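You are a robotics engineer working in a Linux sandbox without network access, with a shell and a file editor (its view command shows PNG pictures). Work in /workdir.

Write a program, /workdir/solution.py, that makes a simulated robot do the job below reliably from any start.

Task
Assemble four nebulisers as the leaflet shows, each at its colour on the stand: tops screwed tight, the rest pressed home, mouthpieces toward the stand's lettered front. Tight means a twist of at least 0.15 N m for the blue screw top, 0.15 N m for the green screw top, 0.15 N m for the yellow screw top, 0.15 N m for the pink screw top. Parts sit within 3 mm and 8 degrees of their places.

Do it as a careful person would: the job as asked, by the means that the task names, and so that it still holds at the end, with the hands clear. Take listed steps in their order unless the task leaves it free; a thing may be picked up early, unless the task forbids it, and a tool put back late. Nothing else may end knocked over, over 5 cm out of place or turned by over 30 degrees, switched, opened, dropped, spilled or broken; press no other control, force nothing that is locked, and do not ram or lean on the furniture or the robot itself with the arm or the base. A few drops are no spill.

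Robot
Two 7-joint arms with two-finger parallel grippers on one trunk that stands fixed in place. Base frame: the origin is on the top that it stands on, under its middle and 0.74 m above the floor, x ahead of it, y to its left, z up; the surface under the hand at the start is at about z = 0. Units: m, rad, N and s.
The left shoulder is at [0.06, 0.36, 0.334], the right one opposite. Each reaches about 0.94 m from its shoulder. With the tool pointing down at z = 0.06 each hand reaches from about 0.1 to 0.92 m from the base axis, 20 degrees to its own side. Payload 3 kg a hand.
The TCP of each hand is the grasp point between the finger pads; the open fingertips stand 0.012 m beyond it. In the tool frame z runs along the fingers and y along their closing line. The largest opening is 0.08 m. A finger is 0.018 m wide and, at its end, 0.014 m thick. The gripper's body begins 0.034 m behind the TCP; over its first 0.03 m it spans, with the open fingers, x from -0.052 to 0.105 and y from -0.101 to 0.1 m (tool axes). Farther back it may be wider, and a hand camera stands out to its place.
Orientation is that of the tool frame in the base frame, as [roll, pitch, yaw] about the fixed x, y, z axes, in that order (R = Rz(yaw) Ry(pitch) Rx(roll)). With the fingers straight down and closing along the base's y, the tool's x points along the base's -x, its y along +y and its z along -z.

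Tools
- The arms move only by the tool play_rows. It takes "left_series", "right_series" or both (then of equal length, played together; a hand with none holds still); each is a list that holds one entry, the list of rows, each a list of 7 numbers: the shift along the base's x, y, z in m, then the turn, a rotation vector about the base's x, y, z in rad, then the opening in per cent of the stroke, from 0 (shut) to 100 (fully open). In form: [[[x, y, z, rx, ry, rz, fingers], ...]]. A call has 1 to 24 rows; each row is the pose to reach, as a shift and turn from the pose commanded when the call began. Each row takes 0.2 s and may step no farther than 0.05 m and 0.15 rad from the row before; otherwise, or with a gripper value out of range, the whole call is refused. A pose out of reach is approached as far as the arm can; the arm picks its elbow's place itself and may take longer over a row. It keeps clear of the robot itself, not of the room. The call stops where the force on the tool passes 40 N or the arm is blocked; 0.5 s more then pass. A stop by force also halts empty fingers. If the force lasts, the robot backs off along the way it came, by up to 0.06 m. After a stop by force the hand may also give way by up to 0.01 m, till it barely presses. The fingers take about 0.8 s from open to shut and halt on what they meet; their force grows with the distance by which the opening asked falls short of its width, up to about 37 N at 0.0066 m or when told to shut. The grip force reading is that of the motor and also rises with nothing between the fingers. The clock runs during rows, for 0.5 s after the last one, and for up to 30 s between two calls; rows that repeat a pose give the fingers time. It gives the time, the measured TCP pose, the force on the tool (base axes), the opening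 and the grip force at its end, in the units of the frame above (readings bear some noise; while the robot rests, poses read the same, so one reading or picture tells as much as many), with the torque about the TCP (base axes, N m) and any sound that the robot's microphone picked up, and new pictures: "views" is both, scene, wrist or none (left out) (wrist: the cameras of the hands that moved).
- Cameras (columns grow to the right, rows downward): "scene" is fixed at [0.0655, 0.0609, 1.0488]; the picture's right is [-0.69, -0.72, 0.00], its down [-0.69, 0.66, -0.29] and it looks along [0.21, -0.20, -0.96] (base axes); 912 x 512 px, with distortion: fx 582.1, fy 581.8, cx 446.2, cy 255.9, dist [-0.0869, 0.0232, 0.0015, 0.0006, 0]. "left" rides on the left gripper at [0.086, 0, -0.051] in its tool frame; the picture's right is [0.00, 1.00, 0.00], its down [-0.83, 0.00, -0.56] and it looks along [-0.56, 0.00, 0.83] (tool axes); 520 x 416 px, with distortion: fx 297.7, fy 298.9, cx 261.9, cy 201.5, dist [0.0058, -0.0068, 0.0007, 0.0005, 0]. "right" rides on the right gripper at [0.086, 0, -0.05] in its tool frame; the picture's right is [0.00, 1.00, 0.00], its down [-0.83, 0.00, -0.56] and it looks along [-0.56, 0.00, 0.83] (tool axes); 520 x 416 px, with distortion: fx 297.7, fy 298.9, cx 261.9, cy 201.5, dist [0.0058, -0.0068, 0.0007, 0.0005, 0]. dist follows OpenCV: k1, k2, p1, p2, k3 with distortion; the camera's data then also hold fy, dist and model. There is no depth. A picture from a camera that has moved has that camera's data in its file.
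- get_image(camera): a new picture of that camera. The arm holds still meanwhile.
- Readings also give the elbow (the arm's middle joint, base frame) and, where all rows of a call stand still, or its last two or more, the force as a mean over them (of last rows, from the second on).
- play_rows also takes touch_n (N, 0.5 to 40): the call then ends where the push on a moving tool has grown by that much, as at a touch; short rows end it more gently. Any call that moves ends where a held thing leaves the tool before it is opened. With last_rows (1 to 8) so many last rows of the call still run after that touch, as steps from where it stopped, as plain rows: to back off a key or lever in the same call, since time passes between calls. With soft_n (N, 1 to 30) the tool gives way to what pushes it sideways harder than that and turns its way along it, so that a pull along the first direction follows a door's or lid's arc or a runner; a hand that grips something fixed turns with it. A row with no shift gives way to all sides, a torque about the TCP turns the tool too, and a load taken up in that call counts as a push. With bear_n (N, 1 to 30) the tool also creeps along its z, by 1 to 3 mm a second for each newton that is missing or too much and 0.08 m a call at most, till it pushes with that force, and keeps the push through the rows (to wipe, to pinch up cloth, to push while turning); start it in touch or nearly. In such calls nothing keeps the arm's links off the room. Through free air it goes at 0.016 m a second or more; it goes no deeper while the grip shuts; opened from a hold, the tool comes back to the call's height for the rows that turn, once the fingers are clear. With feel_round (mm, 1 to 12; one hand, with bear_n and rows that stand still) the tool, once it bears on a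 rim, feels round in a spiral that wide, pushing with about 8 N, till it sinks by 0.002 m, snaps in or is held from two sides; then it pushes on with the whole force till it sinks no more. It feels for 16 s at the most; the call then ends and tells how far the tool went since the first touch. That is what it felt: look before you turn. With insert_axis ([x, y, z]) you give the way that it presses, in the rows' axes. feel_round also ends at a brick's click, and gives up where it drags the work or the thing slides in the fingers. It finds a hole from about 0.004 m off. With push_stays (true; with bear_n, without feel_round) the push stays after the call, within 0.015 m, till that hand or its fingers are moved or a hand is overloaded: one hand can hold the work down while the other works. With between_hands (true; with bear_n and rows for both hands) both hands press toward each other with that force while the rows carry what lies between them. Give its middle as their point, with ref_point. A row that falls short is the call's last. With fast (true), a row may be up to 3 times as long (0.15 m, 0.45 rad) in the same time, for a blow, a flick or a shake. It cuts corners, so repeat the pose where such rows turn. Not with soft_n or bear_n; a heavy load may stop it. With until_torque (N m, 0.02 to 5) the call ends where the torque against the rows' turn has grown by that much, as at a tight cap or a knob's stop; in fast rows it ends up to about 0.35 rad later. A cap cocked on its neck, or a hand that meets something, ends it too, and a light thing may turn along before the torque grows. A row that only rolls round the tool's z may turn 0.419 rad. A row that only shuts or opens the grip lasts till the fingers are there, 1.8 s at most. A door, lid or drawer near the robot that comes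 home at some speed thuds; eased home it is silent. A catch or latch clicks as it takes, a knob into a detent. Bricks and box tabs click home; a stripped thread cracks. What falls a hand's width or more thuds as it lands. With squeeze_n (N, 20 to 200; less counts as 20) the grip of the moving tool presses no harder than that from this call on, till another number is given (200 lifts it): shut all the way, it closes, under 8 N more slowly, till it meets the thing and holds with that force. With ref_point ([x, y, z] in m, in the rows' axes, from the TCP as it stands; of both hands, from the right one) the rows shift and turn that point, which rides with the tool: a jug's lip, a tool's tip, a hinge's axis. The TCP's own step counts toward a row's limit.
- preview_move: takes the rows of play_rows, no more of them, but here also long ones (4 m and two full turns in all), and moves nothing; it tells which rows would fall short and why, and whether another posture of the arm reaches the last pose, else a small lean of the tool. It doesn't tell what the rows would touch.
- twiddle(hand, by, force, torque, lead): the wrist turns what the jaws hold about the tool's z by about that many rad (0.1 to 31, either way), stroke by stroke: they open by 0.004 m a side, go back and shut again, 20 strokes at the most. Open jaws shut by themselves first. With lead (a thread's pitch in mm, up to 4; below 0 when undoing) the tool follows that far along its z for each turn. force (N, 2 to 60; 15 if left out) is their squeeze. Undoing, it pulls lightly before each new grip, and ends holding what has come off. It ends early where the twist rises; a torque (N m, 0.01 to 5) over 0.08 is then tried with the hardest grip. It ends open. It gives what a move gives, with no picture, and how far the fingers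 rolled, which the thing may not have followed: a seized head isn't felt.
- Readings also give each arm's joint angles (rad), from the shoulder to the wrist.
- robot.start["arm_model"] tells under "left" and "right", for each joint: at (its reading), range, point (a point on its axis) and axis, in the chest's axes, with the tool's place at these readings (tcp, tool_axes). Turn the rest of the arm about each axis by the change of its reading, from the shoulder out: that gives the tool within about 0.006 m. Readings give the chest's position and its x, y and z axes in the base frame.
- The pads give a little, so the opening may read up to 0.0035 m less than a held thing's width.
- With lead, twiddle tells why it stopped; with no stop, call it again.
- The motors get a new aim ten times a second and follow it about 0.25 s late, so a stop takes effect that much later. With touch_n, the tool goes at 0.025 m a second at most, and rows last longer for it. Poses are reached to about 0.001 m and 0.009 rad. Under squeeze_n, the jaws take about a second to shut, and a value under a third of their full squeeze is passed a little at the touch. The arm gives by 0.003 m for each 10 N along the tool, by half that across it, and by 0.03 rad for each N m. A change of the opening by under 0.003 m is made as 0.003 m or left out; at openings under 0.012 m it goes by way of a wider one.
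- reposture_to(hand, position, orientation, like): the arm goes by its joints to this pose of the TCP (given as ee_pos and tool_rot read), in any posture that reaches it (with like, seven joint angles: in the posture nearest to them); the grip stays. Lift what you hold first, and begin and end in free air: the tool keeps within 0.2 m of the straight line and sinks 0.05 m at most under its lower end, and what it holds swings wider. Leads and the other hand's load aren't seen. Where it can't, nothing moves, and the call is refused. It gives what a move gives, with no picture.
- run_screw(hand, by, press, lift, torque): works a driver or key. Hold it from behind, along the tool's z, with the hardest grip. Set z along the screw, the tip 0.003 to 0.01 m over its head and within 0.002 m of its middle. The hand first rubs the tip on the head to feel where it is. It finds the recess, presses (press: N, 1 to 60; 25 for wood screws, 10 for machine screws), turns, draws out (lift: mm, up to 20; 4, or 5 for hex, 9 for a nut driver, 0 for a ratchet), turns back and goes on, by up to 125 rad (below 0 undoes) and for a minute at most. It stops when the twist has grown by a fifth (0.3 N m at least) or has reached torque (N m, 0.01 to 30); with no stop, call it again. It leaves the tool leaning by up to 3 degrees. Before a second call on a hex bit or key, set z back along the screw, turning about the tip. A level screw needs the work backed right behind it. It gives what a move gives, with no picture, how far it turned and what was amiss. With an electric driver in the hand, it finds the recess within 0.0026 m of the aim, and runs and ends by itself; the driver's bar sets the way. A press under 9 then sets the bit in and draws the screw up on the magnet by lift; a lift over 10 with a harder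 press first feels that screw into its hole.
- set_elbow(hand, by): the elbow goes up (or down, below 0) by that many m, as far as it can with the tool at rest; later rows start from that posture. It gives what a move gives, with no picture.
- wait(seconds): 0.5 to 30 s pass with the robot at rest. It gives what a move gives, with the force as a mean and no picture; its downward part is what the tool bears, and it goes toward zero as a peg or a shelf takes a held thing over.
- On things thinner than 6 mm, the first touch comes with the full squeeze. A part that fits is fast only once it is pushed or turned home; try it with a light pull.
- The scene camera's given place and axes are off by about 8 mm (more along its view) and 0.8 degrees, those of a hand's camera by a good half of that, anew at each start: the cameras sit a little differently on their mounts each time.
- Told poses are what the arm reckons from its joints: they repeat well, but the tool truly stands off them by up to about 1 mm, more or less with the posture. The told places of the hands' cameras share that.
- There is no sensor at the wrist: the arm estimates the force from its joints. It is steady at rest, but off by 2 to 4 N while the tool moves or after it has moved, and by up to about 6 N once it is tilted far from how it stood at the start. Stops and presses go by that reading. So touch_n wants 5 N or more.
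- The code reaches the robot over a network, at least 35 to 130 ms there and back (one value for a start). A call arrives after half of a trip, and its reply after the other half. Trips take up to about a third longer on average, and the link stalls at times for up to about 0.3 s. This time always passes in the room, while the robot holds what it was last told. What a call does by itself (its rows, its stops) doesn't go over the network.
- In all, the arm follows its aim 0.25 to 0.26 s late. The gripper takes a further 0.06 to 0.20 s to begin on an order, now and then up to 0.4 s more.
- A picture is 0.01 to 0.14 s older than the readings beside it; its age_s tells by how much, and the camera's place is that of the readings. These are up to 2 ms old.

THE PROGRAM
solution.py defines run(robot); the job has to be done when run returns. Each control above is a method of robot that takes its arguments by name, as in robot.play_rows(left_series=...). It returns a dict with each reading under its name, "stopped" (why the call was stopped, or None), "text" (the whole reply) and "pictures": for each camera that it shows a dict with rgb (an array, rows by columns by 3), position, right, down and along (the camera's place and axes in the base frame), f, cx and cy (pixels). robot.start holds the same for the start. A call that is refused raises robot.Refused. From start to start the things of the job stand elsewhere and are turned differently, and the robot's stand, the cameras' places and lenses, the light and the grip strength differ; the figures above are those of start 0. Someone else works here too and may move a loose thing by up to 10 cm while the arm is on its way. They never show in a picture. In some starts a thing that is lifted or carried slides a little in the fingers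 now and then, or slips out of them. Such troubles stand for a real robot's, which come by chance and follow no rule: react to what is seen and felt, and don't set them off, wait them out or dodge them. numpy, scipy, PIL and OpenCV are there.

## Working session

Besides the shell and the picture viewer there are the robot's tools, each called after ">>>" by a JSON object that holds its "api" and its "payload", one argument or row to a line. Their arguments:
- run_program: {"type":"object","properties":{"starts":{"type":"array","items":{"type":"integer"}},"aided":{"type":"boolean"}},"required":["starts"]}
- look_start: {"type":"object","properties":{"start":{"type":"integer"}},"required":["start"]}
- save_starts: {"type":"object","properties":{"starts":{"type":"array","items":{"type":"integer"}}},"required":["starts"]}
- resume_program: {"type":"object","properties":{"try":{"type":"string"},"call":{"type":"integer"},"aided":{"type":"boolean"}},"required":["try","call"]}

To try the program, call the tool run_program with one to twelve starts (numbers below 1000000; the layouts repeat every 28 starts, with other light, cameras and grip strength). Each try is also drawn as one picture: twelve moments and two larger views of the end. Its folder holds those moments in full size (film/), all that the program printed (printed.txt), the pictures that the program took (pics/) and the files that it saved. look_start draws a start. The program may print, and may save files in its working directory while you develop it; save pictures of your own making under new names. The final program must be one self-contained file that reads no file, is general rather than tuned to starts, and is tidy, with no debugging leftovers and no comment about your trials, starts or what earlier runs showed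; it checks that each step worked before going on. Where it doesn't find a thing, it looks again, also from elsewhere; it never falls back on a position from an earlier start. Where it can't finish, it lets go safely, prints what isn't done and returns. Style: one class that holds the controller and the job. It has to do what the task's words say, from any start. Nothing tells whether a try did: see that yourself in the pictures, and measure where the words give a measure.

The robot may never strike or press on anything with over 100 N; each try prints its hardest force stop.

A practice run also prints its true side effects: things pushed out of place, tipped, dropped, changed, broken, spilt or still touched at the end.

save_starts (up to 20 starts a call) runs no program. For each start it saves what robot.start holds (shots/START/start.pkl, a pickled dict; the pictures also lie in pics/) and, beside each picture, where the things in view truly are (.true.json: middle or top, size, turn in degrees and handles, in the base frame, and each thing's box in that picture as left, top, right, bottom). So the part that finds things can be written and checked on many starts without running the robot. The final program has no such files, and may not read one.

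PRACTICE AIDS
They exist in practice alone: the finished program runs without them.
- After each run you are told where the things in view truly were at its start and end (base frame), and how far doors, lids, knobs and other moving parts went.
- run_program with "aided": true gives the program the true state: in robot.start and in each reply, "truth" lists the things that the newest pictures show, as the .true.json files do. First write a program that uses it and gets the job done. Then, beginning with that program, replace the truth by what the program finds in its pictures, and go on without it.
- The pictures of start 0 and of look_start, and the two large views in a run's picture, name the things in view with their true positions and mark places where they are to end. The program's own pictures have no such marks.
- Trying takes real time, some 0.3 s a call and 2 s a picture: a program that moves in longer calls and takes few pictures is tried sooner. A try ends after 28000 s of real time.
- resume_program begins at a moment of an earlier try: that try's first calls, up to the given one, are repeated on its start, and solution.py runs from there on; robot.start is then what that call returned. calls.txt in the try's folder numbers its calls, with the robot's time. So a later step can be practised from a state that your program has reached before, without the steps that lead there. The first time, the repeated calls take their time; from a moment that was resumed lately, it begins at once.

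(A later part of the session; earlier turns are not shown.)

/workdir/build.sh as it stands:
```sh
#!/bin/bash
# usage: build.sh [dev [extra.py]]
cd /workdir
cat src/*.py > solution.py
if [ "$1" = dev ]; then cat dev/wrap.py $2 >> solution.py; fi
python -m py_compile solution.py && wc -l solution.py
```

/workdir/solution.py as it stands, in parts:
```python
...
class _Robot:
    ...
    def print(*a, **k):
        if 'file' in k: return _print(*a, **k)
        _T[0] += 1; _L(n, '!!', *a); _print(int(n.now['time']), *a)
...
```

>>> {"api": "run_program", "payload": {
  "starts": [31,47,48,51,52,53,54,55,35,36,39,40],
  "aided": true
}}

```text
start 31: the program ran to its end; ended at 1645 s after 954 calls; force stops 0; side effects: none; picture: runs/039_start31/film.png
truly, at the start (base frame, m): nebuliser stand middle [0.283, -0.102, 0.017], turned 3.0 degrees; jet cone middle [0.26, 0.334, 0.023], turned -88.0 degrees; jet cone middle [0.355, -0.455, 0.023], turned -90.0 degrees; jet cone middle [0.338, 0.216, 0.023], turned -88.0 degrees; blue nebuliser cup middle [0.337, 0.276, 0.025], turned -88.0 degrees; blue screw top middle [0.412, 0.278, 0.024], turned -88.0 degrees; blue valve chamber middle [0.43, -0.275, 0.024], turned -90.0 degrees; blue mouthpiece middle [0.256, 0.214, 0.03], turned -88.0 degrees; green nebuliser cup middle [0.355, -0.335, 0.025], turned -90.0 degrees; green screw top middle [0.43, -0.395, 0.024], turned -90.0 degrees; green valve chamber middle [0.34, 0.156, 0.024], turned -88.0 degrees; green mouthpiece middle [0.273, -0.275, 0.03], turned -90.0 degrees; yellow nebuliser cup middle [0.413, 0.218, 0.025], turned -88.0 degrees; yellow screw top middle [0.262, 0.274, 0.024], turned -88.0 degrees; yellow valve chamber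 middle [0.355, -0.275, 0.024], turned -90.0 degrees; yellow infant mask middle [0.43, -0.455, 0.027], turned -90.0 degrees
truly, at the end (base frame, m): nebuliser stand middle [0.282, -0.103, 0.017], turned 3.0 degrees; blue screw top middle [0.168, -0.107, 0.072], turned -7.0 degrees; blue valve chamber middle [0.168, -0.107, 0.097], turned -102.0 degrees; blue mouthpiece middle [0.169, -0.114, 0.13], turned 3.0 degrees; green screw top middle [0.244, -0.103, 0.072], turned -111.0 degrees; green valve chamber middle [0.244, -0.103, 0.097], turned -86.0 degrees; green mouthpiece middle [0.245, -0.11, 0.13], turned 2.0 degrees; yellow nebuliser cup middle [0.32, -0.099, 0.043], turned -114.0 degrees; yellow screw top middle [0.32, -0.099, 0.072], turned -171.0 degrees; yellow valve chamber middle [0.32, -0.099, 0.097], turned -41.0 degrees; yellow infant mask middle [0.32, -0.099, 0.127], turned -87.0 degrees; pink screw top middle [0.396, -0.095, 0.072], turned -100.0 degrees; pink valve chamber middle [0.396, -0.095, 0.097], turned -69.0 degrees; pink infant mask middle [0.396, -0.095, 0.127], turned -85.0 degrees; teal pyjama top middle [0.141, -0.664, 0.031], its own corners (two of the hem, then the upper outer ends) [[0.07, -0.667, 0.002], [0.131, -0.666, 0.002], [0.17, -0.761, 0.001], [0.083, -0.584, 0.005]], the middle of its top edge [0.224, -0.663, 0.003], 19% lying open; rinsed parts tray middle [0.355, -0.365, 0.007], turned -90.0 degrees
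1289 yellow valve: a part is not where it was

start 47: the program ran to its end; ended at 1554 s after 872 calls; force stops 0; side effects: none; picture: runs/039_start47/film.png
truly, at the start (base frame, m): nebuliser stand middle [0.279, 0.062, 0.017], turned -89.0 degrees; jet cone middle [0.261, -0.374, 0.023], turned -152.0 degrees; jet cone middle [0.28, 0.455, 0.023], turned -90.0 degrees; jet cone middle [0.355, -0.355, 0.023], turned -90.0 degrees; jet cone middle [0.355, 0.335, 0.023], turned -90.0 degrees; blue nebuliser cup middle [0.355, 0.395, 0.025], turned -90.0 degrees; blue screw top middle [0.43, 0.395, 0.024], turned -90.0 degrees; blue valve chamber middle [0.43, -0.175, 0.024], turned -90.0 degrees; blue mouthpiece middle [0.273, 0.335, 0.03], turned -90.0 degrees; green nebuliser cup middle [0.355, -0.235, 0.025], turned -90.0 degrees; green screw top middle [0.43, -0.295, 0.024], turned -90.0 degrees; green valve chamber middle [0.355, 0.275, 0.024], turned -90.0 degrees; green mouthpiece middle [0.273, -0.175, 0.03], turned -90.0 degrees; yellow nebuliser cup middle [0.43, 0.335, 0.025], turned -90.0 degrees; yellow screw top middle [0.28, 0.395, 0.024], turned -90.0 degrees; yellow valve chamber middle [0.355, -0.175, 0.024], turned -90.0 degrees
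truly, at the end (base frame, m): nebuliser stand middle [0.277, 0.059, 0.017], turned -88.0 degrees; blue nebuliser cup middle [0.275, 0.173, 0.043], turned -169.0 degrees; blue screw top middle [0.275, 0.173, 0.072], turned -122.0 degrees; blue valve chamber middle [0.275, 0.173, 0.097], turned -118.0 degrees; blue mouthpiece middle [0.268, 0.172, 0.13], turned -88.0 degrees; green nebuliser cup middle [0.278, 0.097, 0.043], turned -40.0 degrees; green screw top middle [0.278, 0.097, 0.072], turned 172.0 degrees; green valve chamber middle [0.278, 0.097, 0.097], turned -178.0 degrees; green mouthpiece middle [0.27, 0.096, 0.13], turned -88.0 degrees; yellow nebuliser cup middle [0.28, 0.021, 0.043], turned 140.0 degrees; yellow screw top middle [0.28, 0.021, 0.072], turned 140.0 degrees; yellow valve chamber middle [0.28, 0.021, 0.097], turned -88.0 degrees; yellow infant mask middle [0.28, 0.021, 0.127], turned -118.0 degrees; pink nebuliser cup middle [0.283, -0.055, 0.043], turned -158.0 degrees; pink screw top middle [0.283, -0.055, 0.072], turned 30.0 degrees; pink valve chamber middle [0.283, -0.055, 0.097], turned -58.0 degrees

start 48: the program ran to its end; ended at 1586 s after 870 calls; force stops 0; side effects: none; picture: runs/039_start48/film.png
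truly, at the start (base frame, m): nebuliser stand middle [0.286, -0.01, 0.017], turned -167.0 degrees; jet cone middle [0.263, -0.121, 0.019], turned 43.0 degrees; jet cone middle [0.268, 0.411, 0.023], turned -95.0 degrees; jet cone middle [0.355, -0.355, 0.023], turned -90.0 degrees; jet cone middle [0.332, 0.285, 0.023], turned -95.0 degrees; blue nebuliser cup middle [0.337, 0.344, 0.025], turned -95.0 degrees; blue screw top middle [0.412, 0.338, 0.024], turned -95.0 degrees; blue valve chamber middle [0.43, -0.175, 0.024], turned -90.0 degrees; blue mouthpiece middle [0.25, 0.292, 0.03], turned -95.0 degrees; green nebuliser cup middle [0.355, -0.235, 0.025], turned -90.0 degrees; green screw top middle [0.43, -0.295, 0.024], turned -90.0 degrees; green valve chamber middle [0.327, 0.225, 0.024], turned -95.0 degrees; green mouthpiece middle [0.273, -0.175, 0.03], turned -90.0 degrees; yellow nebuliser cup middle [0.407, 0.278, 0.025], turned -95.0 degrees; yellow screw top middle [0.263, 0.351, 0.024], turned -95.0 degrees; yellow valve chamber middle [0.355, -0.175, 0.024], turned -90.0 degrees
truly, at the end (base frame, m): nebuliser stand middle [0.286, -0.012, 0.017], turned -166.0 degrees; blue nebuliser cup middle [0.397, 0.014, 0.043], turned -167.0 degrees; blue screw top middle [0.397, 0.014, 0.072], turned 57.0 degrees; blue valve chamber middle [0.397, 0.014, 0.097], turned 103.0 degrees; blue mouthpiece middle [0.395, 0.021, 0.13], turned -168.0 degrees; green nebuliser cup middle [0.323, -0.004, 0.043], turned 122.0 degrees; green screw top middle [0.323, -0.004, 0.072], turned 138.0 degrees; green valve chamber middle [0.323, -0.004, 0.097], turned -124.0 degrees; green mouthpiece middle [0.321, 0.003, 0.13], turned -165.0 degrees; yellow screw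 top middle [0.249, -0.023, 0.072], turned -64.0 degrees; yellow valve chamber middle [0.249, -0.023, 0.097], turned -165.0 degrees; yellow infant mask middle [0.249, -0.023, 0.127], turned 104.0 degrees; pink screw top middle [0.175, -0.041, 0.072], turned 152.0 degrees; pink valve chamber middle [0.175, -0.041, 0.097], turned -128.0 degrees; pink infant mask middle [0.175, -0.041, 0.127], turned 98.0 degrees; teal pyjama top middle [0.14, -0.564, 0.031], its own corners (two of the hem, then the upper outer ends) [[0.07, -0.567, 0.002], [0.131, -0.566, 0.002], [0.17, -0.661, 0.001], [0.083, -0.484, 0.005]], the middle of its top edge [0.224, -0.563, 0.003], 19% lying open

start 51: the program ran to its end; ended at 1509 s after 886 calls; force stops 0; side effects: none; picture: runs/039_start51/film.png
truly, at the start (base frame, m): nebuliser stand middle [0.277, 0.051, 0.017], turned 162.0 degrees; jet cone middle [0.254, -0.358, 0.023], turned -40.0 degrees; jet cone middle [0.273, 0.409, 0.023], turned -97.0 degrees; jet cone middle [0.355, -0.355, 0.023], turned -90.0 degrees; jet cone middle [0.334, 0.281, 0.023], turned -97.0 degrees; blue nebuliser cup middle [0.341, 0.341, 0.025], turned -97.0 degrees; blue screw top middle [0.415, 0.332, 0.024], turned -97.0 degrees; blue valve chamber middle [0.43, -0.175, 0.024], turned -90.0 degrees; blue mouthpiece middle [0.252, 0.291, 0.03], turned -97.0 degrees; green nebuliser cup middle [0.355, -0.235, 0.025], turned -90.0 degrees; green screw top middle [0.43, -0.295, 0.024], turned -90.0 degrees; green valve chamber middle [0.327, 0.222, 0.024], turned -97.0 degrees; green mouthpiece middle [0.273, -0.175, 0.03], turned -90.0 degrees; yellow nebuliser cup middle [0.408, 0.273, 0.025], turned -97.0 degrees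; yellow screw top middle [0.266, 0.35, 0.024], turned -97.0 degrees; yellow valve chamber middle [0.355, -0.175, 0.024], turned -90.0 degrees
truly, at the end (base frame, m): nebuliser stand middle [0.276, 0.05, 0.017], turned 162.0 degrees; blue nebuliser cup middle [0.384, 0.013, 0.043], turned 173.0 degrees; blue screw top middle [0.384, 0.013, 0.072], turned 37.0 degrees; blue valve chamber middle [0.384, 0.013, 0.097], turned 72.0 degrees; blue mouthpiece middle [0.386, 0.02, 0.13], turned 161.0 degrees; green nebuliser cup middle [0.312, 0.036, 0.043], turned -121.0 degrees; green screw top middle [0.312, 0.036, 0.072], turned 45.0 degrees; green valve chamber middle [0.312, 0.036, 0.097], turned 66.0 degrees; green mouthpiece middle [0.314, 0.044, 0.13], turned 162.0 degrees; yellow nebuliser cup middle [0.239, 0.06, 0.043], turned 11.0 degrees; yellow screw top middle [0.239, 0.06, 0.072], turned -77.0 degrees; yellow valve chamber middle [0.239, 0.06, 0.097], turned 71.0 degrees; yellow infant mask middle [0.239, 0.06, 0.127], turned 123.0 degrees; pink nebuliser cup middle [0.167, 0.084, 0.043], turned -127.0 degrees; pink screw top middle [0.167, 0.084, 0.072], turned -65.0 degrees; pink valve chamber middle [0.167, 0.084, 0.097], turned 139.0 degrees

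start 52: the program ran to its end; ended at 1558 s after 890 calls; force stops 0; side effects: none; picture: runs/039_start52/film.png
truly, at the start (base frame, m): nebuliser stand middle [0.261, 0.022, 0.017], turned -28.0 degrees; jet cone middle [0.287, -0.174, 0.019], turned 97.0 degrees; jet cone middle [0.245, 0.386, 0.023], turned -81.0 degrees; jet cone middle [0.355, -0.405, 0.023], turned -90.0 degrees; jet cone middle [0.338, 0.28, 0.023], turned -81.0 degrees; blue nebuliser cup middle [0.329, 0.339, 0.025], turned -81.0 degrees; blue screw top middle [0.403, 0.351, 0.024], turned -81.0 degrees; blue valve chamber middle [0.43, -0.225, 0.024], turned -90.0 degrees; blue mouthpiece middle [0.257, 0.266, 0.03], turned -81.0 degrees; green nebuliser cup middle [0.355, -0.285, 0.025], turned -90.0 degrees; green screw top middle [0.43, -0.345, 0.024], turned -90.0 degrees; green valve chamber middle [0.348, 0.22, 0.024], turned -81.0 degrees; green mouthpiece middle [0.273, -0.225, 0.03], turned -90.0 degrees; yellow nebuliser cup middle [0.412, 0.292, 0.025], turned -81.0 degrees; yellow screw top middle [0.255, 0.327, 0.024], turned -81.0 degrees; yellow valve chamber middle [0.355, -0.225, 0.024], turned -90.0 degrees
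truly, at the end (base frame, m): nebuliser stand middle [0.26, 0.022, 0.017], turned -28.0 degrees; blue screw top middle [0.16, 0.077, 0.072], turned -150.0 degrees; blue valve chamber middle [0.16, 0.077, 0.097], turned -118.0 degrees; blue mouthpiece middle [0.156, 0.071, 0.13], turned -28.0 degrees; green nebuliser cup middle [0.227, 0.042, 0.043], turned -55.0 degrees; green screw top middle [0.227, 0.042, 0.072], turned -143.0 degrees; green valve chamber middle [0.227, 0.042, 0.097], turned -106.0 degrees; green mouthpiece middle [0.224, 0.035, 0.13], turned -27.0 degrees; yellow nebuliser cup middle [0.294, 0.006, 0.043], turned -144.0 degrees; yellow screw top middle [0.294, 0.006, 0.072], turned -25.0 degrees; yellow valve chamber middle [0.294, 0.006, 0.097], turned -118.0 degrees; yellow infant mask middle [0.294, 0.006, 0.127], turned -88.0 degrees; pink nebuliser cup middle [0.361, -0.029, 0.043], turned -27.0 degrees; pink screw top middle [0.361, -0.029, 0.072], turned -150.0 degrees; pink valve chamber middle [0.361, -0.029, 0.097], turned -73.0 degrees; pink infant mask middle [0.361, -0.029, 0.127], turned -44.0 degrees

start 53: the program ran to its end; ended at 1551 s after 890 calls; force stops 1, the hardest at 44 N; side effects: none; picture: runs/039_start53/film.png
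truly, at the start (base frame, m): nebuliser stand middle [0.24, -0.005, 0.017], turned 167.0 degrees; jet cone middle [0.23, -0.219, 0.019], turned -163.0 degrees; jet cone middle [0.218, 0.376, 0.023], turned -93.0 degrees; jet cone middle [0.305, -0.455, 0.023], turned -90.0 degrees; jet cone middle [0.287, 0.253, 0.023], turned -93.0 degrees; blue nebuliser cup middle [0.29, 0.313, 0.025], turned -93.0 degrees; blue screw top middle [0.365, 0.309, 0.024], turned -93.0 degrees; blue valve chamber middle [0.38, -0.275, 0.024], turned -90.0 degrees; blue mouthpiece middle [0.204, 0.257, 0.03], turned -93.0 degrees; green nebuliser cup middle [0.305, -0.335, 0.025], turned -90.0 degrees; green screw top middle [0.38, -0.395, 0.024], turned -90.0 degrees; green valve chamber middle [0.284, 0.193, 0.024], turned -93.0 degrees; green mouthpiece middle [0.223, -0.275, 0.03], turned -90.0 degrees; yellow nebuliser cup middle [0.362, 0.249, 0.025], turned -93.0 degrees; yellow screw top middle [0.215, 0.317, 0.024], turned -93.0 degrees; yellow valve chamber middle [0.305, -0.275, 0.024], turned -90.0 degrees
truly, at the end (base frame, m): nebuliser stand middle [0.239, -0.003, 0.017], turned 165.0 degrees; blue nebuliser cup middle [0.348, -0.035, 0.043], turned -168.0 degrees; blue screw top middle [0.348, -0.035, 0.072], turned 161.0 degrees; blue valve chamber middle [0.348, -0.035, 0.097], turned 74.0 degrees; blue mouthpiece middle [0.35, -0.028, 0.13], turned 165.0 degrees; green nebuliser cup middle [0.275, -0.015, 0.043], turned -116.0 degrees; green screw top middle [0.275, -0.015, 0.072], turned -41.0 degrees; green valve chamber middle [0.275, -0.015, 0.097], turned 133.0 degrees; green mouthpiece middle [0.277, -0.008, 0.13], turned 164.0 degrees; yellow nebuliser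 cup middle [0.202, 0.005, 0.043], turned -170.0 degrees; yellow screw top middle [0.202, 0.005, 0.072], turned -34.0 degrees; yellow valve chamber middle [0.202, 0.005, 0.097], turned -45.0 degrees; yellow infant mask middle [0.202, 0.005, 0.127], turned 74.0 degrees; pink nebuliser cup middle [0.128, 0.025, 0.043], turned 128.0 degrees; pink screw top middle [0.128, 0.025, 0.072], turned 132.0 degrees; pink valve chamber middle [0.128, 0.025, 0.097], turned -152.0 degrees

start 54: the program ran to its end; ended at 1580 s after 904 calls; force stops 0; side effects: none; picture: runs/039_start54/film.png
truly, at the start (base frame, m): nebuliser stand middle [0.232, 0.04, 0.017], turned 159.0 degrees; jet cone middle [0.251, -0.352, 0.023], turned 11.0 degrees; jet cone middle [0.257, 0.386, 0.023], turned -93.0 degrees; jet cone middle [0.355, -0.405, 0.023], turned -90.0 degrees; jet cone middle [0.326, 0.262, 0.023], turned -93.0 degrees; blue nebuliser cup middle [0.329, 0.322, 0.025], turned -93.0 degrees; blue screw top middle [0.404, 0.318, 0.024], turned -93.0 degrees; blue valve chamber middle [0.43, -0.225, 0.024], turned -90.0 degrees; blue mouthpiece middle [0.243, 0.266, 0.03], turned -93.0 degrees; green nebuliser cup middle [0.355, -0.285, 0.025], turned -90.0 degrees; green screw top middle [0.43, -0.345, 0.024], turned -90.0 degrees; green valve chamber middle [0.323, 0.202, 0.024], turned -93.0 degrees; green mouthpiece middle [0.273, -0.225, 0.03], turned -90.0 degrees; yellow nebuliser cup middle [0.401, 0.258, 0.025], turned -93.0 degrees; yellow screw top middle [0.254, 0.326, 0.024], turned -93.0 degrees; yellow valve chamber middle [0.355, -0.225, 0.024], turned -90.0 degrees
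truly, at the end (base frame, m): nebuliser stand middle [0.232, 0.039, 0.017], turned 159.0 degrees; blue nebuliser cup middle [0.337, -0.004, 0.043], turned -155.0 degrees; blue screw top middle [0.337, -0.004, 0.072], turned 23.0 degrees; blue valve chamber middle [0.337, -0.004, 0.097], turned 68.0 degrees; blue mouthpiece middle [0.34, 0.003, 0.13], turned 158.0 degrees; green nebuliser cup middle [0.267, 0.024, 0.043], turned -73.0 degrees; green screw top middle [0.267, 0.024, 0.072], turned 45.0 degrees; green valve chamber middle [0.267, 0.024, 0.097], turned 141.0 degrees; green mouthpiece middle [0.269, 0.031, 0.13], turned 160.0 degrees; yellow nebuliser cup middle [0.196, 0.051, 0.043], turned 83.0 degrees; yellow screw top middle [0.196, 0.051, 0.072], turned -51.0 degrees; yellow valve chamber middle [0.196, 0.051, 0.097], turned 69.0 degrees; yellow infant mask middle [0.196, 0.051, 0.127], turned 84.0 degrees; pink nebuliser cup middle [0.125, 0.079, 0.043], turned -151.0 degrees; pink screw top middle [0.125, 0.079, 0.072], turned 73.0 degrees; pink valve chamber middle [0.125, 0.079, 0.097], turned -54.0 degrees
396 green cone: a part is not where it was

start 55: the program ran to its end; ended at 1465 s after 828 calls; force stops 0; side effects: none; picture: runs/039_start55/film.png
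truly, at the start (base frame, m): nebuliser stand middle [0.272, 0.063, 0.017], turned 50.0 degrees; jet cone middle [0.247, -0.251, 0.023], turned 93.0 degrees; jet cone middle [0.266, 0.454, 0.023], turned -86.0 degrees; jet cone middle [0.35, -0.318, 0.023], turned -90.0 degrees; jet cone middle [0.349, 0.34, 0.023], turned -86.0 degrees; blue nebuliser cup middle [0.345, 0.399, 0.025], turned -86.0 degrees; blue screw top middle [0.42, 0.404, 0.024], turned -86.0 degrees; blue valve chamber middle [0.425, -0.138, 0.024], turned -90.0 degrees; blue mouthpiece middle [0.266, 0.334, 0.03], turned -86.0 degrees; green nebuliser cup middle [0.35, -0.198, 0.025], turned -90.0 degrees; green screw top middle [0.425, -0.258, 0.024], turned -90.0 degrees; green valve chamber middle [0.352, 0.28, 0.024], turned -86.0 degrees; green mouthpiece middle [0.268, -0.138, 0.03], turned -90.0 degrees; yellow nebuliser cup middle [0.423, 0.344, 0.025], turned -86.0 degrees; yellow screw top middle [0.27, 0.395, 0.024], turned -86.0 degrees; yellow valve chamber middle [0.35, -0.138, 0.024], turned -90.0 degrees
truly, at the end (base frame, m): nebuliser stand middle [0.269, 0.064, 0.017], turned 49.0 degrees; blue mouthpiece middle [0.199, -0.026, 0.13], turned 49.0 degrees; green mouthpiece middle [0.249, 0.032, 0.13], turned 51.0 degrees; yellow nebuliser cup middle [0.293, 0.094, 0.043], turned 22.0 degrees; yellow screw top middle [0.293, 0.094, 0.072], turned -96.0 degrees; yellow valve chamber middle [0.293, 0.094, 0.097], turned -41.0 degrees; yellow infant mask middle [0.293, 0.094, 0.127], turned -41.0 degrees; pink nebuliser cup middle [0.342, 0.152, 0.043], turned 164.0 degrees; pink screw top middle [0.342, 0.152, 0.072], turned -75.0 degrees; pink valve chamber middle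 [0.342, 0.152, 0.097], turned -38.0 degrees; pink infant mask middle [0.342, 0.152, 0.127], turned -37.0 degrees; teal pyjama top middle [0.14, -0.564, 0.031], its own corners (two of the hem, then the upper outer ends) [[0.07, -0.567, 0.002], [0.131, -0.566, 0.002], [0.17, -0.661, 0.001], [0.083, -0.484, 0.005]], the middle of its top edge [0.224, -0.563, 0.003], 19% lying open; washed parts tray middle [0.347, 0.369, 0.007], turned -86.0 degrees

start 35: the program ran to its end; ended at 1784 s after 1037 calls; force stops 1, the hardest at 50 N; side effects: none; picture: runs/039_start35/film.png
truly, at the start (base frame, m): nebuliser stand middle [0.275, -0.05, 0.017], turned -90.0 degrees; jet cone middle [0.114, -0.463, 0.019], turned -170.0 degrees; jet cone middle [0.355, -0.455, 0.023], turned -90.0 degrees; jet cone middle [0.342, 0.252, 0.023], turned -88.0 degrees; blue nebuliser cup middle [0.34, 0.312, 0.025], turned -88.0 degrees; blue screw top middle [0.415, 0.315, 0.024], turned -88.0 degrees; blue valve chamber middle [0.43, -0.275, 0.024], turned -90.0 degrees; green nebuliser cup middle [0.355, -0.335, 0.025], turned -90.0 degrees; green screw top middle [0.43, -0.395, 0.024], turned -90.0 degrees; green valve chamber middle [0.344, 0.192, 0.024], turned -88.0 degrees; green mouthpiece middle [0.273, -0.275, 0.03], turned -90.0 degrees; yellow nebuliser cup middle [0.417, 0.255, 0.025], turned -88.0 degrees; yellow valve chamber middle [0.355, -0.275, 0.024], turned -90.0 degrees; yellow infant mask middle [0.43, -0.455, 0.027], turned -90.0 degrees; pink nebuliser cup middle [0.194, -0.393, 0.021], turned 123.0 degrees; pink screw top middle [0.28, -0.335, 0.024], turned -90.0 degrees
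truly, at the end (base frame, m): nebuliser stand middle [0.274, -0.05, 0.017], turned -90.0 degrees; blue nebuliser cup middle [0.275, 0.064, 0.043], turned -170.0 degrees; blue screw top middle [0.275, 0.064, 0.072], turned 145.0 degrees; blue valve chamber middle [0.275, 0.064, 0.097], turned -135.0 degrees; blue mouthpiece middle [0.268, 0.064, 0.13], turned -89.0 degrees; green valve chamber middle [0.276, -0.012, 0.097], turned -178.0 degrees; green mouthpiece middle [0.268, -0.012, 0.13], turned -90.0 degrees; yellow valve chamber middle [0.276, -0.088, 0.097], turned -60.0 degrees; yellow infant mask middle [0.276, -0.088, 0.127], turned -165.0 degrees; pink nebuliser cup middle [0.276, -0.164, 0.043], turned 5.0 degrees; pink screw top middle [0.276, -0.164, 0.072], turned 146.0 degrees; pink valve chamber middle [0.276, -0.164, 0.097], turned -164.0 degrees; pink infant mask middle [0.276, -0.164, 0.127], turned -178.0 degrees; teal pyjama top middle [0.141, -0.664, 0.031], its own corners (two of the hem, then the upper outer ends) [[0.07, -0.667, 0.002], [0.131, -0.666, 0.002], [0.17, -0.761, 0.001], [0.083, -0.584, 0.005]], the middle of its top edge [0.225, -0.663, 0.003], 19% lying open; rinsed parts tray middle [0.355, -0.365, 0.007], turned -90.0 degrees
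245 green cup: a part slipped out of the fingers
790 pink cone: a part is not where it was

start 36: the program ran to its end; ended at 1646 s after 932 calls; force stops 0; side effects: none; picture: runs/039_start36/film.png
truly, at the start (base frame, m): nebuliser stand middle [0.272, 0.051, 0.017], turned -94.0 degrees; jet cone middle [0.249, -0.352, 0.023], turned -45.0 degrees; jet cone middle [0.28, 0.455, 0.023], turned -90.0 degrees; jet cone middle [0.355, -0.355, 0.023], turned -90.0 degrees; jet cone middle [0.355, 0.335, 0.023], turned -90.0 degrees; blue nebuliser cup middle [0.355, 0.395, 0.025], turned -90.0 degrees; blue screw top middle [0.43, 0.395, 0.024], turned -90.0 degrees; blue valve chamber middle [0.43, -0.175, 0.024], turned -90.0 degrees; blue mouthpiece middle [0.273, 0.335, 0.03], turned -90.0 degrees; green nebuliser cup middle [0.355, -0.235, 0.025], turned -90.0 degrees; green screw top middle [0.43, -0.295, 0.024], turned -90.0 degrees; green valve chamber middle [0.355, 0.275, 0.024], turned -90.0 degrees; green mouthpiece middle [0.296, -0.16, 0.017], turned 90.0 degrees; yellow nebuliser cup middle [0.43, 0.335, 0.025], turned -90.0 degrees; yellow screw top middle [0.28, 0.395, 0.024], turned -90.0 degrees; yellow valve chamber middle [0.355, -0.175, 0.024], turned -90.0 degrees
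truly, at the end (base frame, m): nebuliser stand middle [0.271, 0.051, 0.017], turned -94.0 degrees; blue nebuliser cup middle [0.281, 0.165, 0.043], turned 149.0 degrees; blue screw top middle [0.281, 0.165, 0.072], turned -136.0 degrees; blue valve chamber middle [0.281, 0.165, 0.097], turned -124.0 degrees; blue mouthpiece middle [0.273, 0.165, 0.13], turned -94.0 degrees; green nebuliser cup middle [0.275, 0.089, 0.043], turned 159.0 degrees; green screw top middle [0.275, 0.089, 0.072], turned 146.0 degrees; green valve chamber middle [0.275, 0.089, 0.097], turned -139.0 degrees; green mouthpiece middle [0.268, 0.09, 0.13], turned -96.0 degrees; yellow nebuliser cup middle [0.27, 0.013, 0.043], turned 132.0 degrees; yellow screw top middle [0.27, 0.013, 0.072], turned -138.0 degrees; yellow valve chamber middle [0.27, 0.013, 0.097], turned -154.0 degrees; yellow infant mask middle [0.27, 0.013, 0.127], turned -34.0 degrees; pink nebuliser cup middle [0.264, -0.063, 0.043], turned -71.0 degrees; pink screw top middle [0.264, -0.063, 0.072], turned -173.0 degrees; pink valve chamber middle [0.264, -0.063, 0.097], turned -109.0 degrees

start 39: the program ran to its end; ended at 1517 s after 872 calls; force stops 0; side effects: none; picture: runs/039_start39/film.png
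truly, at the start (base frame, m): nebuliser stand middle [0.277, 0.05, 0.017], turned -163.0 degrees; jet cone middle [0.176, -0.43, 0.019], turned 31.0 degrees; jet cone middle [0.252, 0.385, 0.023], turned -86.0 degrees; jet cone middle [0.348, -0.407, 0.023], turned -90.0 degrees; jet cone middle [0.336, 0.271, 0.023], turned -86.0 degrees; blue nebuliser cup middle [0.331, 0.331, 0.025], turned -86.0 degrees; blue screw top middle [0.406, 0.336, 0.024], turned -86.0 degrees; blue valve chamber middle [0.421, -0.227, 0.024], turned -90.0 degrees; blue mouthpiece middle [0.253, 0.265, 0.03], turned -86.0 degrees; green nebuliser cup middle [0.347, -0.287, 0.025], turned -90.0 degrees; green screw top middle [0.422, -0.347, 0.024], turned -90.0 degrees; green valve chamber middle [0.34, 0.211, 0.024], turned -86.0 degrees; green mouthpiece middle [0.264, -0.228, 0.03], turned -90.0 degrees; yellow nebuliser cup middle [0.41, 0.277, 0.025], turned -86.0 degrees; yellow screw top middle [0.256, 0.326, 0.024], turned -86.0 degrees; yellow valve chamber middle [0.346, -0.227, 0.024], turned -90.0 degrees
truly, at the end (base frame, m): nebuliser stand middle [0.276, 0.05, 0.017], turned -164.0 degrees; blue nebuliser cup middle [0.386, 0.08, 0.043], turned -132.0 degrees; blue screw top middle [0.386, 0.08, 0.072], turned 79.0 degrees; blue valve chamber middle [0.386, 0.08, 0.097], turned -133.0 degrees; blue mouthpiece middle [0.384, 0.087, 0.13], turned -163.0 degrees; green nebuliser cup middle [0.313, 0.058, 0.043], turned -97.0 degrees; green screw top middle [0.313, 0.058, 0.072], turned 52.0 degrees; green valve chamber middle [0.313, 0.058, 0.097], turned 110.0 degrees; green mouthpiece middle [0.311, 0.065, 0.13], turned -164.0 degrees; yellow nebuliser cup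 middle [0.24, 0.037, 0.043], turned 58.0 degrees; yellow screw top middle [0.24, 0.037, 0.072], turned -76.0 degrees; yellow valve chamber middle [0.24, 0.037, 0.097], turned -29.0 degrees; yellow infant mask middle [0.24, 0.037, 0.127], turned -119.0 degrees; pink screw top middle [0.167, 0.016, 0.072], turned -87.0 degrees; pink valve chamber middle [0.167, 0.016, 0.097], turned -145.0 degrees; pink infant mask middle [0.167, 0.016, 0.127], turned 111.0 degrees

start 40: the program ran to its end; ended at 1408 s after 816 calls; force stops 2, the hardest at 44 N; side effects: none; picture: runs/039_start40/film.png
truly, at the start (base frame, m): nebuliser stand middle [0.264, -0.018, 0.017], turned -178.0 degrees; jet cone middle [0.223, -0.341, 0.019], turned 157.0 degrees; jet cone middle [0.27, 0.452, 0.023], turned -96.0 degrees; jet cone middle [0.355, -0.355, 0.023], turned -90.0 degrees; jet cone middle [0.333, 0.326, 0.023], turned -96.0 degrees; blue nebuliser cup middle [0.339, 0.386, 0.025], turned -96.0 degrees; blue screw top middle [0.413, 0.378, 0.024], turned -96.0 degrees; blue valve chamber middle [0.43, -0.175, 0.024], turned -90.0 degrees; blue mouthpiece middle [0.251, 0.334, 0.03], turned -96.0 degrees; green nebuliser cup middle [0.355, -0.235, 0.025], turned -90.0 degrees; green screw top middle [0.43, -0.295, 0.024], turned -90.0 degrees; green valve chamber middle [0.327, 0.266, 0.024], turned -96.0 degrees; green mouthpiece middle [0.273, -0.175, 0.03], turned -90.0 degrees; yellow nebuliser cup middle [0.407, 0.319, 0.025], turned -96.0 degrees; yellow screw top middle [0.264, 0.393, 0.024], turned -96.0 degrees; yellow valve chamber middle [0.355, -0.175, 0.024], turned -90.0 degrees
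truly, at the end (base frame, m): nebuliser stand middle [0.263, -0.017, 0.017], turned -179.0 degrees; blue nebuliser cup middle [0.377, -0.017, 0.043], turned 149.0 degrees; blue screw top middle [0.377, -0.017, 0.072], turned 104.0 degrees; blue valve chamber middle [0.377, -0.017, 0.097], turned 103.0 degrees; blue mouthpiece middle [0.377, -0.009, 0.13], turned -179.0 degrees; green screw top middle [0.301, -0.019, 0.072], turned 64.0 degrees; green valve chamber middle [0.301, -0.019, 0.097], turned 175.0 degrees; green mouthpiece middle [0.301, -0.011, 0.13], turned -179.0 degrees; yellow nebuliser cup middle [0.225, -0.02, 0.043], turned 52.0 degrees; yellow screw top middle [0.225, -0.02, 0.072], turned 97.0 degrees; yellow valve chamber middle [0.225, -0.02, 0.097], turned -164.0 degrees; yellow infant mask middle [0.225, -0.02, 0.127], turned 91.0 degrees; pink screw top middle [0.149, -0.022, 0.072], turned -161.0 degrees; pink valve chamber middle [0.149, -0.022, 0.097], turned -112.0 degrees; pink infant mask middle [0.149, -0.022, 0.127], turned 77.0 degrees; teal pyjama top middle [0.14, -0.564, 0.031], its own corners (two of the hem, then the upper outer ends) [[0.07, -0.567, 0.002], [0.131, -0.566, 0.002], [0.17, -0.661, 0.001], [0.083, -0.484, 0.005]], the middle of its top edge [0.224, -0.563, 0.003], 19% lying open
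```

```bash
cd /workdir; for r in 31 54 35; do echo "=== $r"; grep -n -B7 -A4 '!!' runs/039_start$r/trace.txt | grep -v "sight_stand\|other posture\|twiddle" | sed -E 's/ +/ /g' | cut -c1-260; done; grep -c REFUSED runs/039*/trace.txt; grep -c "no route" runs/039*/trace.txt
```

```text
=== 31
281- 698 1264.0 press True proud -0.8
282- 701 1269.0 == valve green
284- 702 1269.0 judge green valve [ 244.2 -102.2 77.2] tilt 0.8 yaw 3.0 sc 0.87/86 off [ 0.6 0.5 -0.6] truth-est [-0.1 -0.6 0.3] z [0.078, 0.117] yaw -86.0 tilt 0
285- 702 1269.0 == valve yellow
286- 702 1269.0 best_way way yellow valve(0) right lean 0.00 cost 1.6+0.3 take [ 354.7 -274.7 29. ] put [318.5 -98.8 104.8] lean -0.00 tilt 0 seat 
287- 713 1289.7 refit FAILED yellow valve [ 354.7 -274.7 3. ] tilt 0.0 yaw 0.0 sc 0.00/114 truth []
288: 713 1289.7 !! yellow valve: a part is not where it was
289- 749 1333.5 stock cpu 12 None stand [ 282. -101. 21.4] tilt 0.0 yaw 2.9 sc 0.77/1631 bay 0.486 -0.048 missing [] pmas:0.96 ymas:0.95 gmou:0.88 bmou:0.87 yval:0.86 pval:0.84
290- 749 1333.5 == valve yellow
291- 749 1333.5 best_way way yellow valve(0) right lean 0.20 cost 3.4+0.9 take [ 328.6 -356.4 29. ] put [319.5 -99.1 104.4] lean 0.20 tilt 0 seat cpu 4
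292- 759 1361.4 refit off 1.7 yellow valve [ 329.9 -356.9 2. ] tilt 0.0 yaw -0.0 sc 0.80/109 truth-est [-0.9 -0.1 2.5] z [0.004, 0.043] yaw -89.0 tilt 0
=== 54
81- 239 368.9 insert True proud 1.5
82- 242 373.6 == cone blue
84- 243 373.6 judge white cone [338.4 -3.4 39. ] tilt 1.1 yaw 158.7 sc 0.63/86 off [0.9 0.1 0.8] truth-est [-1.1 0.2 1. ] z [0.04, 0.078] yaw 171.0 tilt 0
85- 243 373.6 == cone green
86- 243 373.6 best_way way white cone(0) left lean -0.50 cost 6.2+2.2 take [257.9 385.3 41. ] put [267.5 23.7 77.2] lean -0.50 tilt 0 seat cpu 6
87- 254 396.9 refit FAILED white cone [259.8 385.1 1.9] tilt 0.0 yaw -0.0 sc 0.07/105 truth []
88: 254 396.9 !! green cone: a part is not where it was
89- 290 439.5 stock cpu 22 None stand [231.3 38.2 22.3] tilt 0.0 yaw 158.6 sc 0.85/1468 bay 0.483 0.000 missing [] ymas:0.98 pmas:0.94 ptop:0.88 yval:0.87 gtop:0.86 ytop:0.84 gmou:0.80 btop:0.80 bval:0.77 gval:0.74 pval:0.73 bmou:0.73 wcon:0.87 wcon:0.83 wcon:
90- 290 439.5 == cone green
91- 290 439.5 best_way way white cone(0) left lean 0.00 cost 3.2+1.4 take [330.1 339.2 41. ] put [266.3 24.5 79.3] lean -0.00 tilt 0 seat cpu 4
92- 300 477.4 refit off 1.2 white cone [330.5 339.5 4.1] tilt 0.0 yaw -0.0 sc 0.93/85 truth-est [-0.5 0.5 -0.1] z [0.004, 0.042] yaw -91.0 tilt 0
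=== 35
27- 137 220.6 judge blue cup [276.6 63. 21.7] tilt 0.4 yaw -89.8 sc 0.96/120 off [-0.2 -0.4 0.5] truth-est [0.4 1.1 1.2] z [0.022, 0.063] yaw -133.0 tilt 0
28- 137 220.6 == cup green
29- 137 220.6 best_way way green cup(0) right lean 0.00 cost 2.1+1.2 take [ 355.1 -334.3 33. ] put [277.1 -11.6 52.1] lean -0.00 tilt 0 seat 
30- 148 238.2 refit off 0.7 green cup [ 355.7 -334.2 3.3] tilt 0.0 yaw -0.0 sc 0.91/120 truth-est [-0.7 -0.8 1.5] z [0.004, 0.045] yaw -90.0 tilt 0
31- 150 239.4 refit off 0.4 green cup [ 355.6 -334.3 3.6] tilt 0.0 yaw -0.0 sc 0.90/120 truth-est [-0.6 -0.7 1.2] z [0.004, 0.045] yaw -90.0 tilt 0
32- 153 244.6 grip True green cup [-0. -0. 29.9] tilt 179.6 yaw -119.9 sc 0.93/261 w 0.0360
33- 154 245.8 > play_rows r [] [ 355.5 -334.8 103.8] F [0.2, -1.1, -1.2] w 0.0 q7 -1.75 {'stopped': 'stopped in row 4 (right hand): the held thing left the tool', 'stopped in row 4 (right hand)': 'the held thing left the tool'}
34: 154 245.8 !! green cup: a part slipped out of the fingers
35- 190 289.9 doubts [[391, -361, 21]] ['green cup [ 374.4 -349.5 20.9] tilt 89.5 yaw 47.7 sc 0.88/181']
36- 201 335.9 doubts [[391, -362, 21]] ['green cup [ 374.5 -349.9 20.8] tilt 89.5 yaw 51.0 sc 0.89/428']
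37- 201 335.9 stock cpu 61 None stand [277. -48.7 21.7] tilt 0.0 yaw -89.8 sc 0.89/840 bay 0.489 -0.048 missing [] ycup:0.96 pmas:0.96 ymas:0.89 bval:0.88 gmou:0.87 yval:0.87 bmou:0.85 pcup:0.84 pval:0.83 gtop:0.83 ytop:0.80 ptop:0.77 gval:0.76 btop:0.76 gcup:
38- 201 335.9 == cup green
--
158- 463 760.7 in_hand px 1.6 sc 0.77/42 mid [-14.9 0. 15.6] -> [-14.8 0.2 15.1] tilt 0.1 -> 0.0 truth (array([-15.5, 0.4, 16.8]), 2)
159- 465 766.3 > play_rows r ['touch_n'] [ 402.6 -149.7 41. ] F [-0.3, 0.0, 1.9] w 0.0119 q7 -0.20 {'stopped': 'stopped in row 18 (right hand): touch', 'stopped in row 18 (right hand)': 'touch'}
160- 469 770.9 refit off 1.8 white cone [ 402.3 -154.3 1.9] tilt 0.0 yaw 164.9 sc 0.91/75 truth-est [-0.3 -1.7 -1.9] z [0.0, 0.038] yaw -10.0 tilt 0
161- 469 770.9 set_down None 
162- 469 770.9 == cone pink
163- 469 770.9 best_way way white cone(0) left lean 0.00 cost 0.9+1.0 take [ 402.3 -154.3 39.9] put [ 277. -162.7 80.3] lean -0.00 tilt 0 seat 
164- 481 790.0 refit FAILED white cone [ 401.4 -157.5 1.8] tilt 0.0 yaw 164.9 sc 0.00/81 truth []
165: 481 790.0 !! pink cone: a part is not where it was
166- 517 831.8 stock cpu 20 None stand [277. -49.6 22.2] tilt 0.0 yaw -89.9 sc 0.75/1398 bay 0.489 -0.048 missing [] pmas:0.94 ymas:0.89 ptop:0.85 gmou:0.85 bmou:0.83 ytop:0.83 gtop:0.82 yval:0.82 pval:0.82 btop:0.80 gval:0.78 bval:0.74 wcon:0.91
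167- 517 831.8 == cone pink
168- 517 831.8 best_way way white cone(0) left lean 0.00 cost 1.8+0.9 take [ 449.9 -195. 41. ] put [ 277.2 -162.1 79.2] lean -0.00 tilt 0 seat 
169- 528 866.4 refit off 4.4 white cone [ 452. -196. -0.7] tilt 0.0 yaw -0.0 sc 0.94/79 truth-est [-1. -0. 0.7] z [0.0, 0.038] yaw -12.0 tilt 0
runs/039_start31/trace.txt:1
runs/039_start35/trace.txt:0
runs/039_start36/trace.txt:0
runs/039_start39/trace.txt:0
runs/039_start40/trace.txt:0
runs/039_start47/trace.txt:0
runs/039_start48/trace.txt:0
runs/039_start51/trace.txt:0
runs/039_start52/trace.txt:0
runs/039_start53/trace.txt:4
runs/039_start54/trace.txt:0
runs/039_start55/trace.txt:0
runs/039_start31/trace.txt:0
runs/039_start35/trace.txt:0
runs/039_start36/trace.txt:0
runs/039_start39/trace.txt:0
runs/039_start40/trace.txt:0
runs/039_start47/trace.txt:0
runs/039_start48/trace.txt:0
runs/039_start51/trace.txt:0
runs/039_start52/trace.txt:0
runs/039_start53/trace.txt:0
runs/039_start54/trace.txt:0
runs/039_start55/trace.txt:0
```

View /workdir/runs/039_start31/film.png

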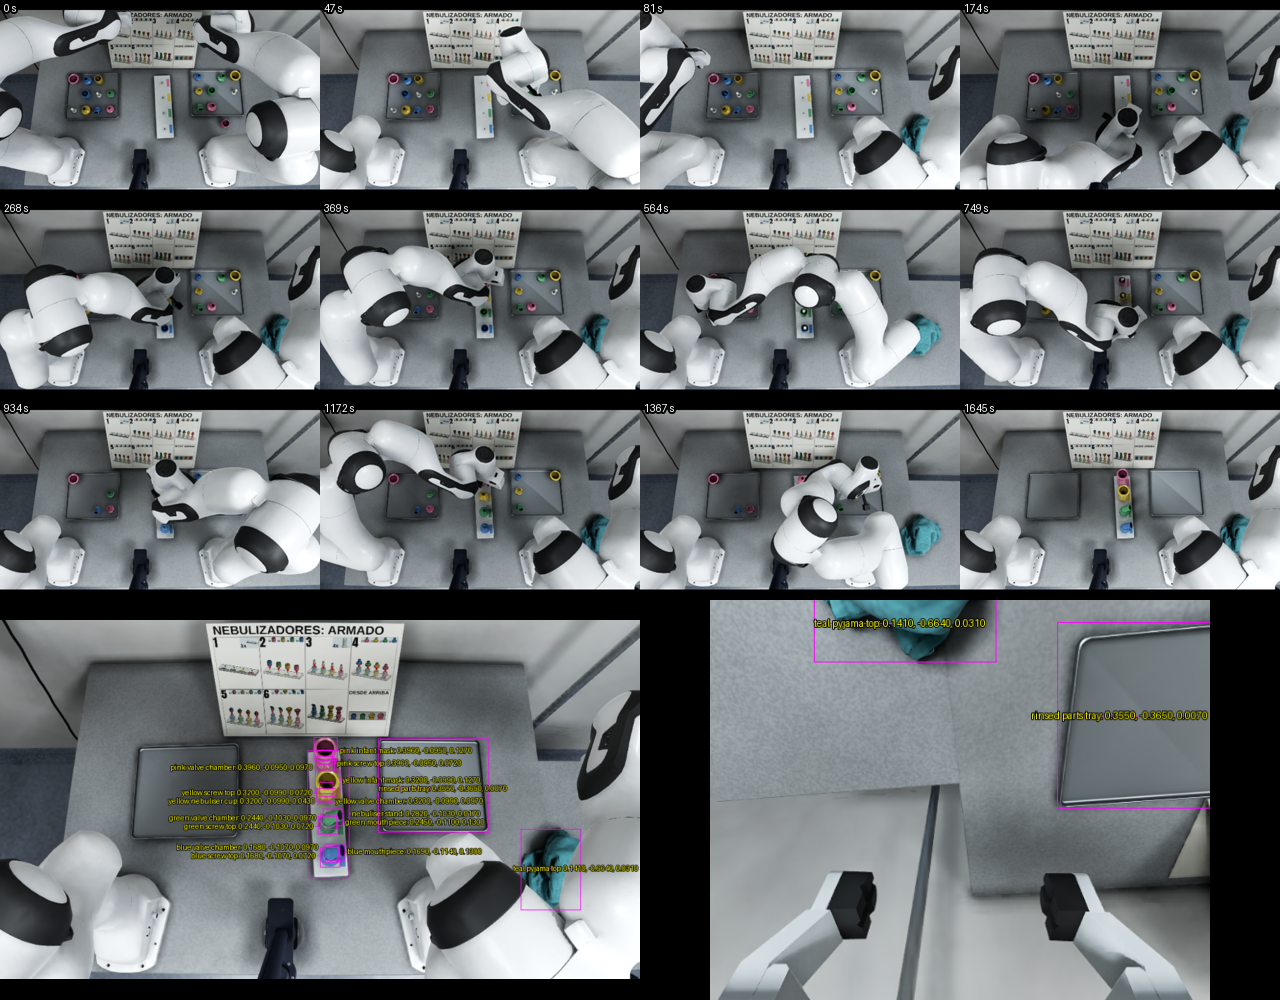

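```bash
cd /workdir && cp -r src dev/src_039 && ./build.sh && awk 'length>120{print FILENAME": "FNR": "length}' src/*.py; python - <<'E'
import ast,collections,re
src=open('/workdir/solution.py').read(); t=ast.parse(src)
names=collections.Counter(); 
for n in ast.walk(t):
    if isinstance(n,ast.Name) and isinstance(n.ctx,ast.Load): names[n.id]+=1
    if isinstance(n,ast.Attribute) and isinstance(n.ctx,ast.Load): names[n.attr]+=1
for n in ast.walk(t):
    if isinstance(n,(ast.FunctionDef,)) and not names[n.name]: print('unused def',n.name)
    if isinstance(n,ast.Attribute) and isinstance(n.ctx,ast.Store) and not names[n.attr]: print('unused attr',n.attr)
    if isinstance(n,(ast.Import,ast.ImportFrom)):
        for a in n.names:
            if not names[a.asname or a.name]: print('unused import',a.name)
for n in t.body:
    if isinstance(n,ast.Assign):
        for x in n.targets:
            if isinstance(x,ast.Name) and not names[x.id]: print('unused const',x.id)
for f in ast.walk(t):
    if isinstance(f,ast.FunctionDef):
        st={n.id for n in ast.walk(f) if isinstance(n,ast.Name) and isinstance(n.ctx,ast.Store)}|{a.arg for a in f.args.args}
        ld={n.id for n in ast.walk(f) if isinstance(n,ast.Name) and isinstance(n.ctx,ast.Load)}
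        u=st-ld-{'_','self'}
        if u: print(f.name,u)
        if f.end_lineno-f.lineno>35: print('long',f.name,f.end_lineno-f.lineno)
E
sed -n 60,100p src/40_find.py; cat dev/drops.py; grep REFUSED runs/039*/trace.txt | cut -c1-420
```

```text
1697 solution.py
src/20_motion.py: 292: 124
src/40_find.py: 245: 121
src/50_survey.py: 53: 122
src/60_ways.py: 132: 121
unused def run
unused def __init__
long fit 46
                    R = turn("z", np.arctan2(along[1], along[0]))
                    p = (here + there - R @ (label(one) + label(other)).mean(0)) / 2
                    guess = Record(kind="stand", colour=None, p=p, R=R)
                    guesses.append(self.fit([view], guess, [0.01, 0.01, 0.01, 0, 0, 0.1], 0.006))
        best = max(guesses, key=lambda guess: guess.score ** 3 * guess.seen, default=None)
        return moved(best, np.append(best.p[:2], SLAB_TOP), best.R) if best and best.score > 0.55 else None

    def find_leaflet(self, views):
        """Find the leaflet by its lower edge and corners, where the bright paper meets the darker table."""
        layers = self.plan(views, [np.log(view.signals["white"] + 10) for view in views], 0)
        layers = ndimage.correlate(layers, np.full((1, 5, 5), 1 / 25))
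        half, steps = int(LEAFLET_WIDTH / 2 / CELL) - 3, []
        for side in (1, -1, 0):
            outside = np.roll(layers, 7, axis=1)
            step = layers - (np.maximum(outside, np.roll(layers, -7 * side, axis=2)) if side else outside)
            step = np.nansum(step, 0) / (np.isfinite(step).sum(0) + 0.2) * ~self.on_slab(GRID, 0.03)
            steps.append(np.roll(step, -side * half, axis=1))
        *corners, edge = [ndimage.maximum_filter(step, (9, 3)) for step in steps]
        ahead = (GRID[..., 0] > 0.35) & (abs(GRID[..., 1]) < 0.3)
        score = np.minimum(np.minimum(*corners), ndimage.percentile_filter(edge, 15, (1, 2 * half))) * ahead
        if score.max() > 0.14:
            row, column = np.unravel_index(score.argmax(), score.shape)
            nearer = min(step[row - 4:row + 5, column].argmax() for step in steps[:2]) + row - 4
            self.furnish(GRID[nearer, 0, 0] - 4 * CELL, GRID[0, column, 1], 0.015)

    def open_cells(self):
        """The cells of the grid that neither the robot nor the leaflet takes up."""
        x, y = GRID[..., 0], GRID[..., 1]
        free = length(GRID) > 0.07
        for shoulder in SHOULDER.values():
            free &= np.hypot(np.maximum(0, x - shoulder[0]), y - shoulder[1]) > 0.09
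        return free & ((x < self.bay.x + 0.01) | (abs(y - self.bay.y) > LEAFLET_WIDTH / 2 + self.bay.doubt))

    def find_clutter(self, views):
        """Find the trays' rims, coloured things that are no parts, and level places."""
        free = self.open_cells()
        known = [self.hidden(view) for view in views]
        slopes = [abs(self.slope(view)) / (view.signals["white"] + 40) for view in views]
        rough = self.consensus(views, [np.minimum(1, slope / 0.5) + gone for slope, gone in zip(slopes, known)], 0.01)
        rims = np.zeros(rough.shape, np.uint8)
        lines = cv2.HoughLinesP(((rough > 0.5) & free).astype(np.uint8), 1, np.pi / 360, 30, None, 40, 6)
_MAXT = 30
_set_on = Nebulisers.set_on
def _setup(n):
    rng = n._rng = np.random.default_rng(int(abs(n.pose('left')[0].sum()) * 1e4) + int(np.asarray(n.robot.start['pictures']['left']['rgb']).sum()) % 1000)
    mode = rng.choice(['A', 'A', 'B', 'C'])
    if mode == 'A':
        n._plan = {s: 1 for s in STEPS[:8]}
        for i in rng.choice(4, 1): n._plan.pop(STEPS[i])
    else:
        order = ['blue', 'yellow', 'green', 'pink'] if mode == 'B' else ['pink', 'green', 'blue', 'yellow']
        STEPS.sort(key=lambda s: order.index(s[1]))
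        n._plan = {s: 1 + (s[0] in ('mouthpiece', 'mask')) for s in STEPS if s[0] not in ('cup', 'cone')}
    _L(n, 'plan', mode)
def set_on(n, kind, colour):
    hand = n.held.hand; rng = n._rng
    if n._plan.get((kind, colour)) and not n.held.fallen:
        n._plan[kind, colour] -= 1
        p, R = n.pose(hand); room = n.room()
        for i in range(40):
            at, axes = p + np.append(rng.normal(0, 0.02, 2), rng.uniform(-0.02, 0.02)), R @ turn('y', rng.choice([-1, 1]) * rng.uniform(0.55, 1.0))
            if n.hand_gap(at, axes, 0.08, room) > 0.012 and np.isfinite(n.chain(hand, [(p, R), (at, axes)], room)[0]):
                n.move(hand, at, axes); break
        _L(n, 'DROP', _d(n.carried()))
        held, n.held = n.held, None
        n.fingers(hand, STROKE); n.call('wait', seconds=1); n.fingers(hand, 0); n.held = held
        raise RuntimeError('a part slipped out of the fingers')
    return _set_on(n, kind, colour)
Nebulisers.set_on = set_on
runs/039_start31/trace.txt: 261       REFUSED reposture_to right [0.34, -0.1, 0.33] [0.48, -0.53, 0.25, 2.58, 0.14, 1.08, 0.45] from [0.37, 0.57, -1.39, 2.88, 0.53, 1.42, -0.48] it found no way there; nothing moved
runs/039_start53/trace.txt: 197       REFUSED reposture_to right [0.185, -0.625, 0.355] [-0.47, -0.64, -0.76, 2.46, 0.03, 1.65, -0.77] from [1.34, 0.88, -1.65, 2.95, 0.98, 1.3, -0.61] it found no way there; nothing moved
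runs/039_start53/trace.txt: 197       REFUSED reposture_to right [0.256, -0.446, 0.148] [0.44, 0.12, -1.21, 2.71, 0.51, 1.47, -0.69] from [1.34, 0.88, -1.65, 2.95, 0.98, 1.3, -0.61] it found no way there; nothing moved
runs/039_start53/trace.txt: 862       REFUSED reposture_to left [0.297, 0.048, 0.239] [1.69, -0.42, -0.9, 2.62, 0.02, 0.9, -1.69] from [2.37, 0.29, -2.2, 2.99, 0.61, 0.39, -1.22] it found no way there; nothing moved
runs/039_start53/trace.txt: 862       REFUSED reposture_to left [0.321, 0.188, 0.094] [2.03, -0.06, -1.55, 2.8, 0.32, 0.65, -1.46] from [2.37, 0.29, -2.2, 2.99, 0.61, 0.39, -1.22] it found no way there; nothing moved
```

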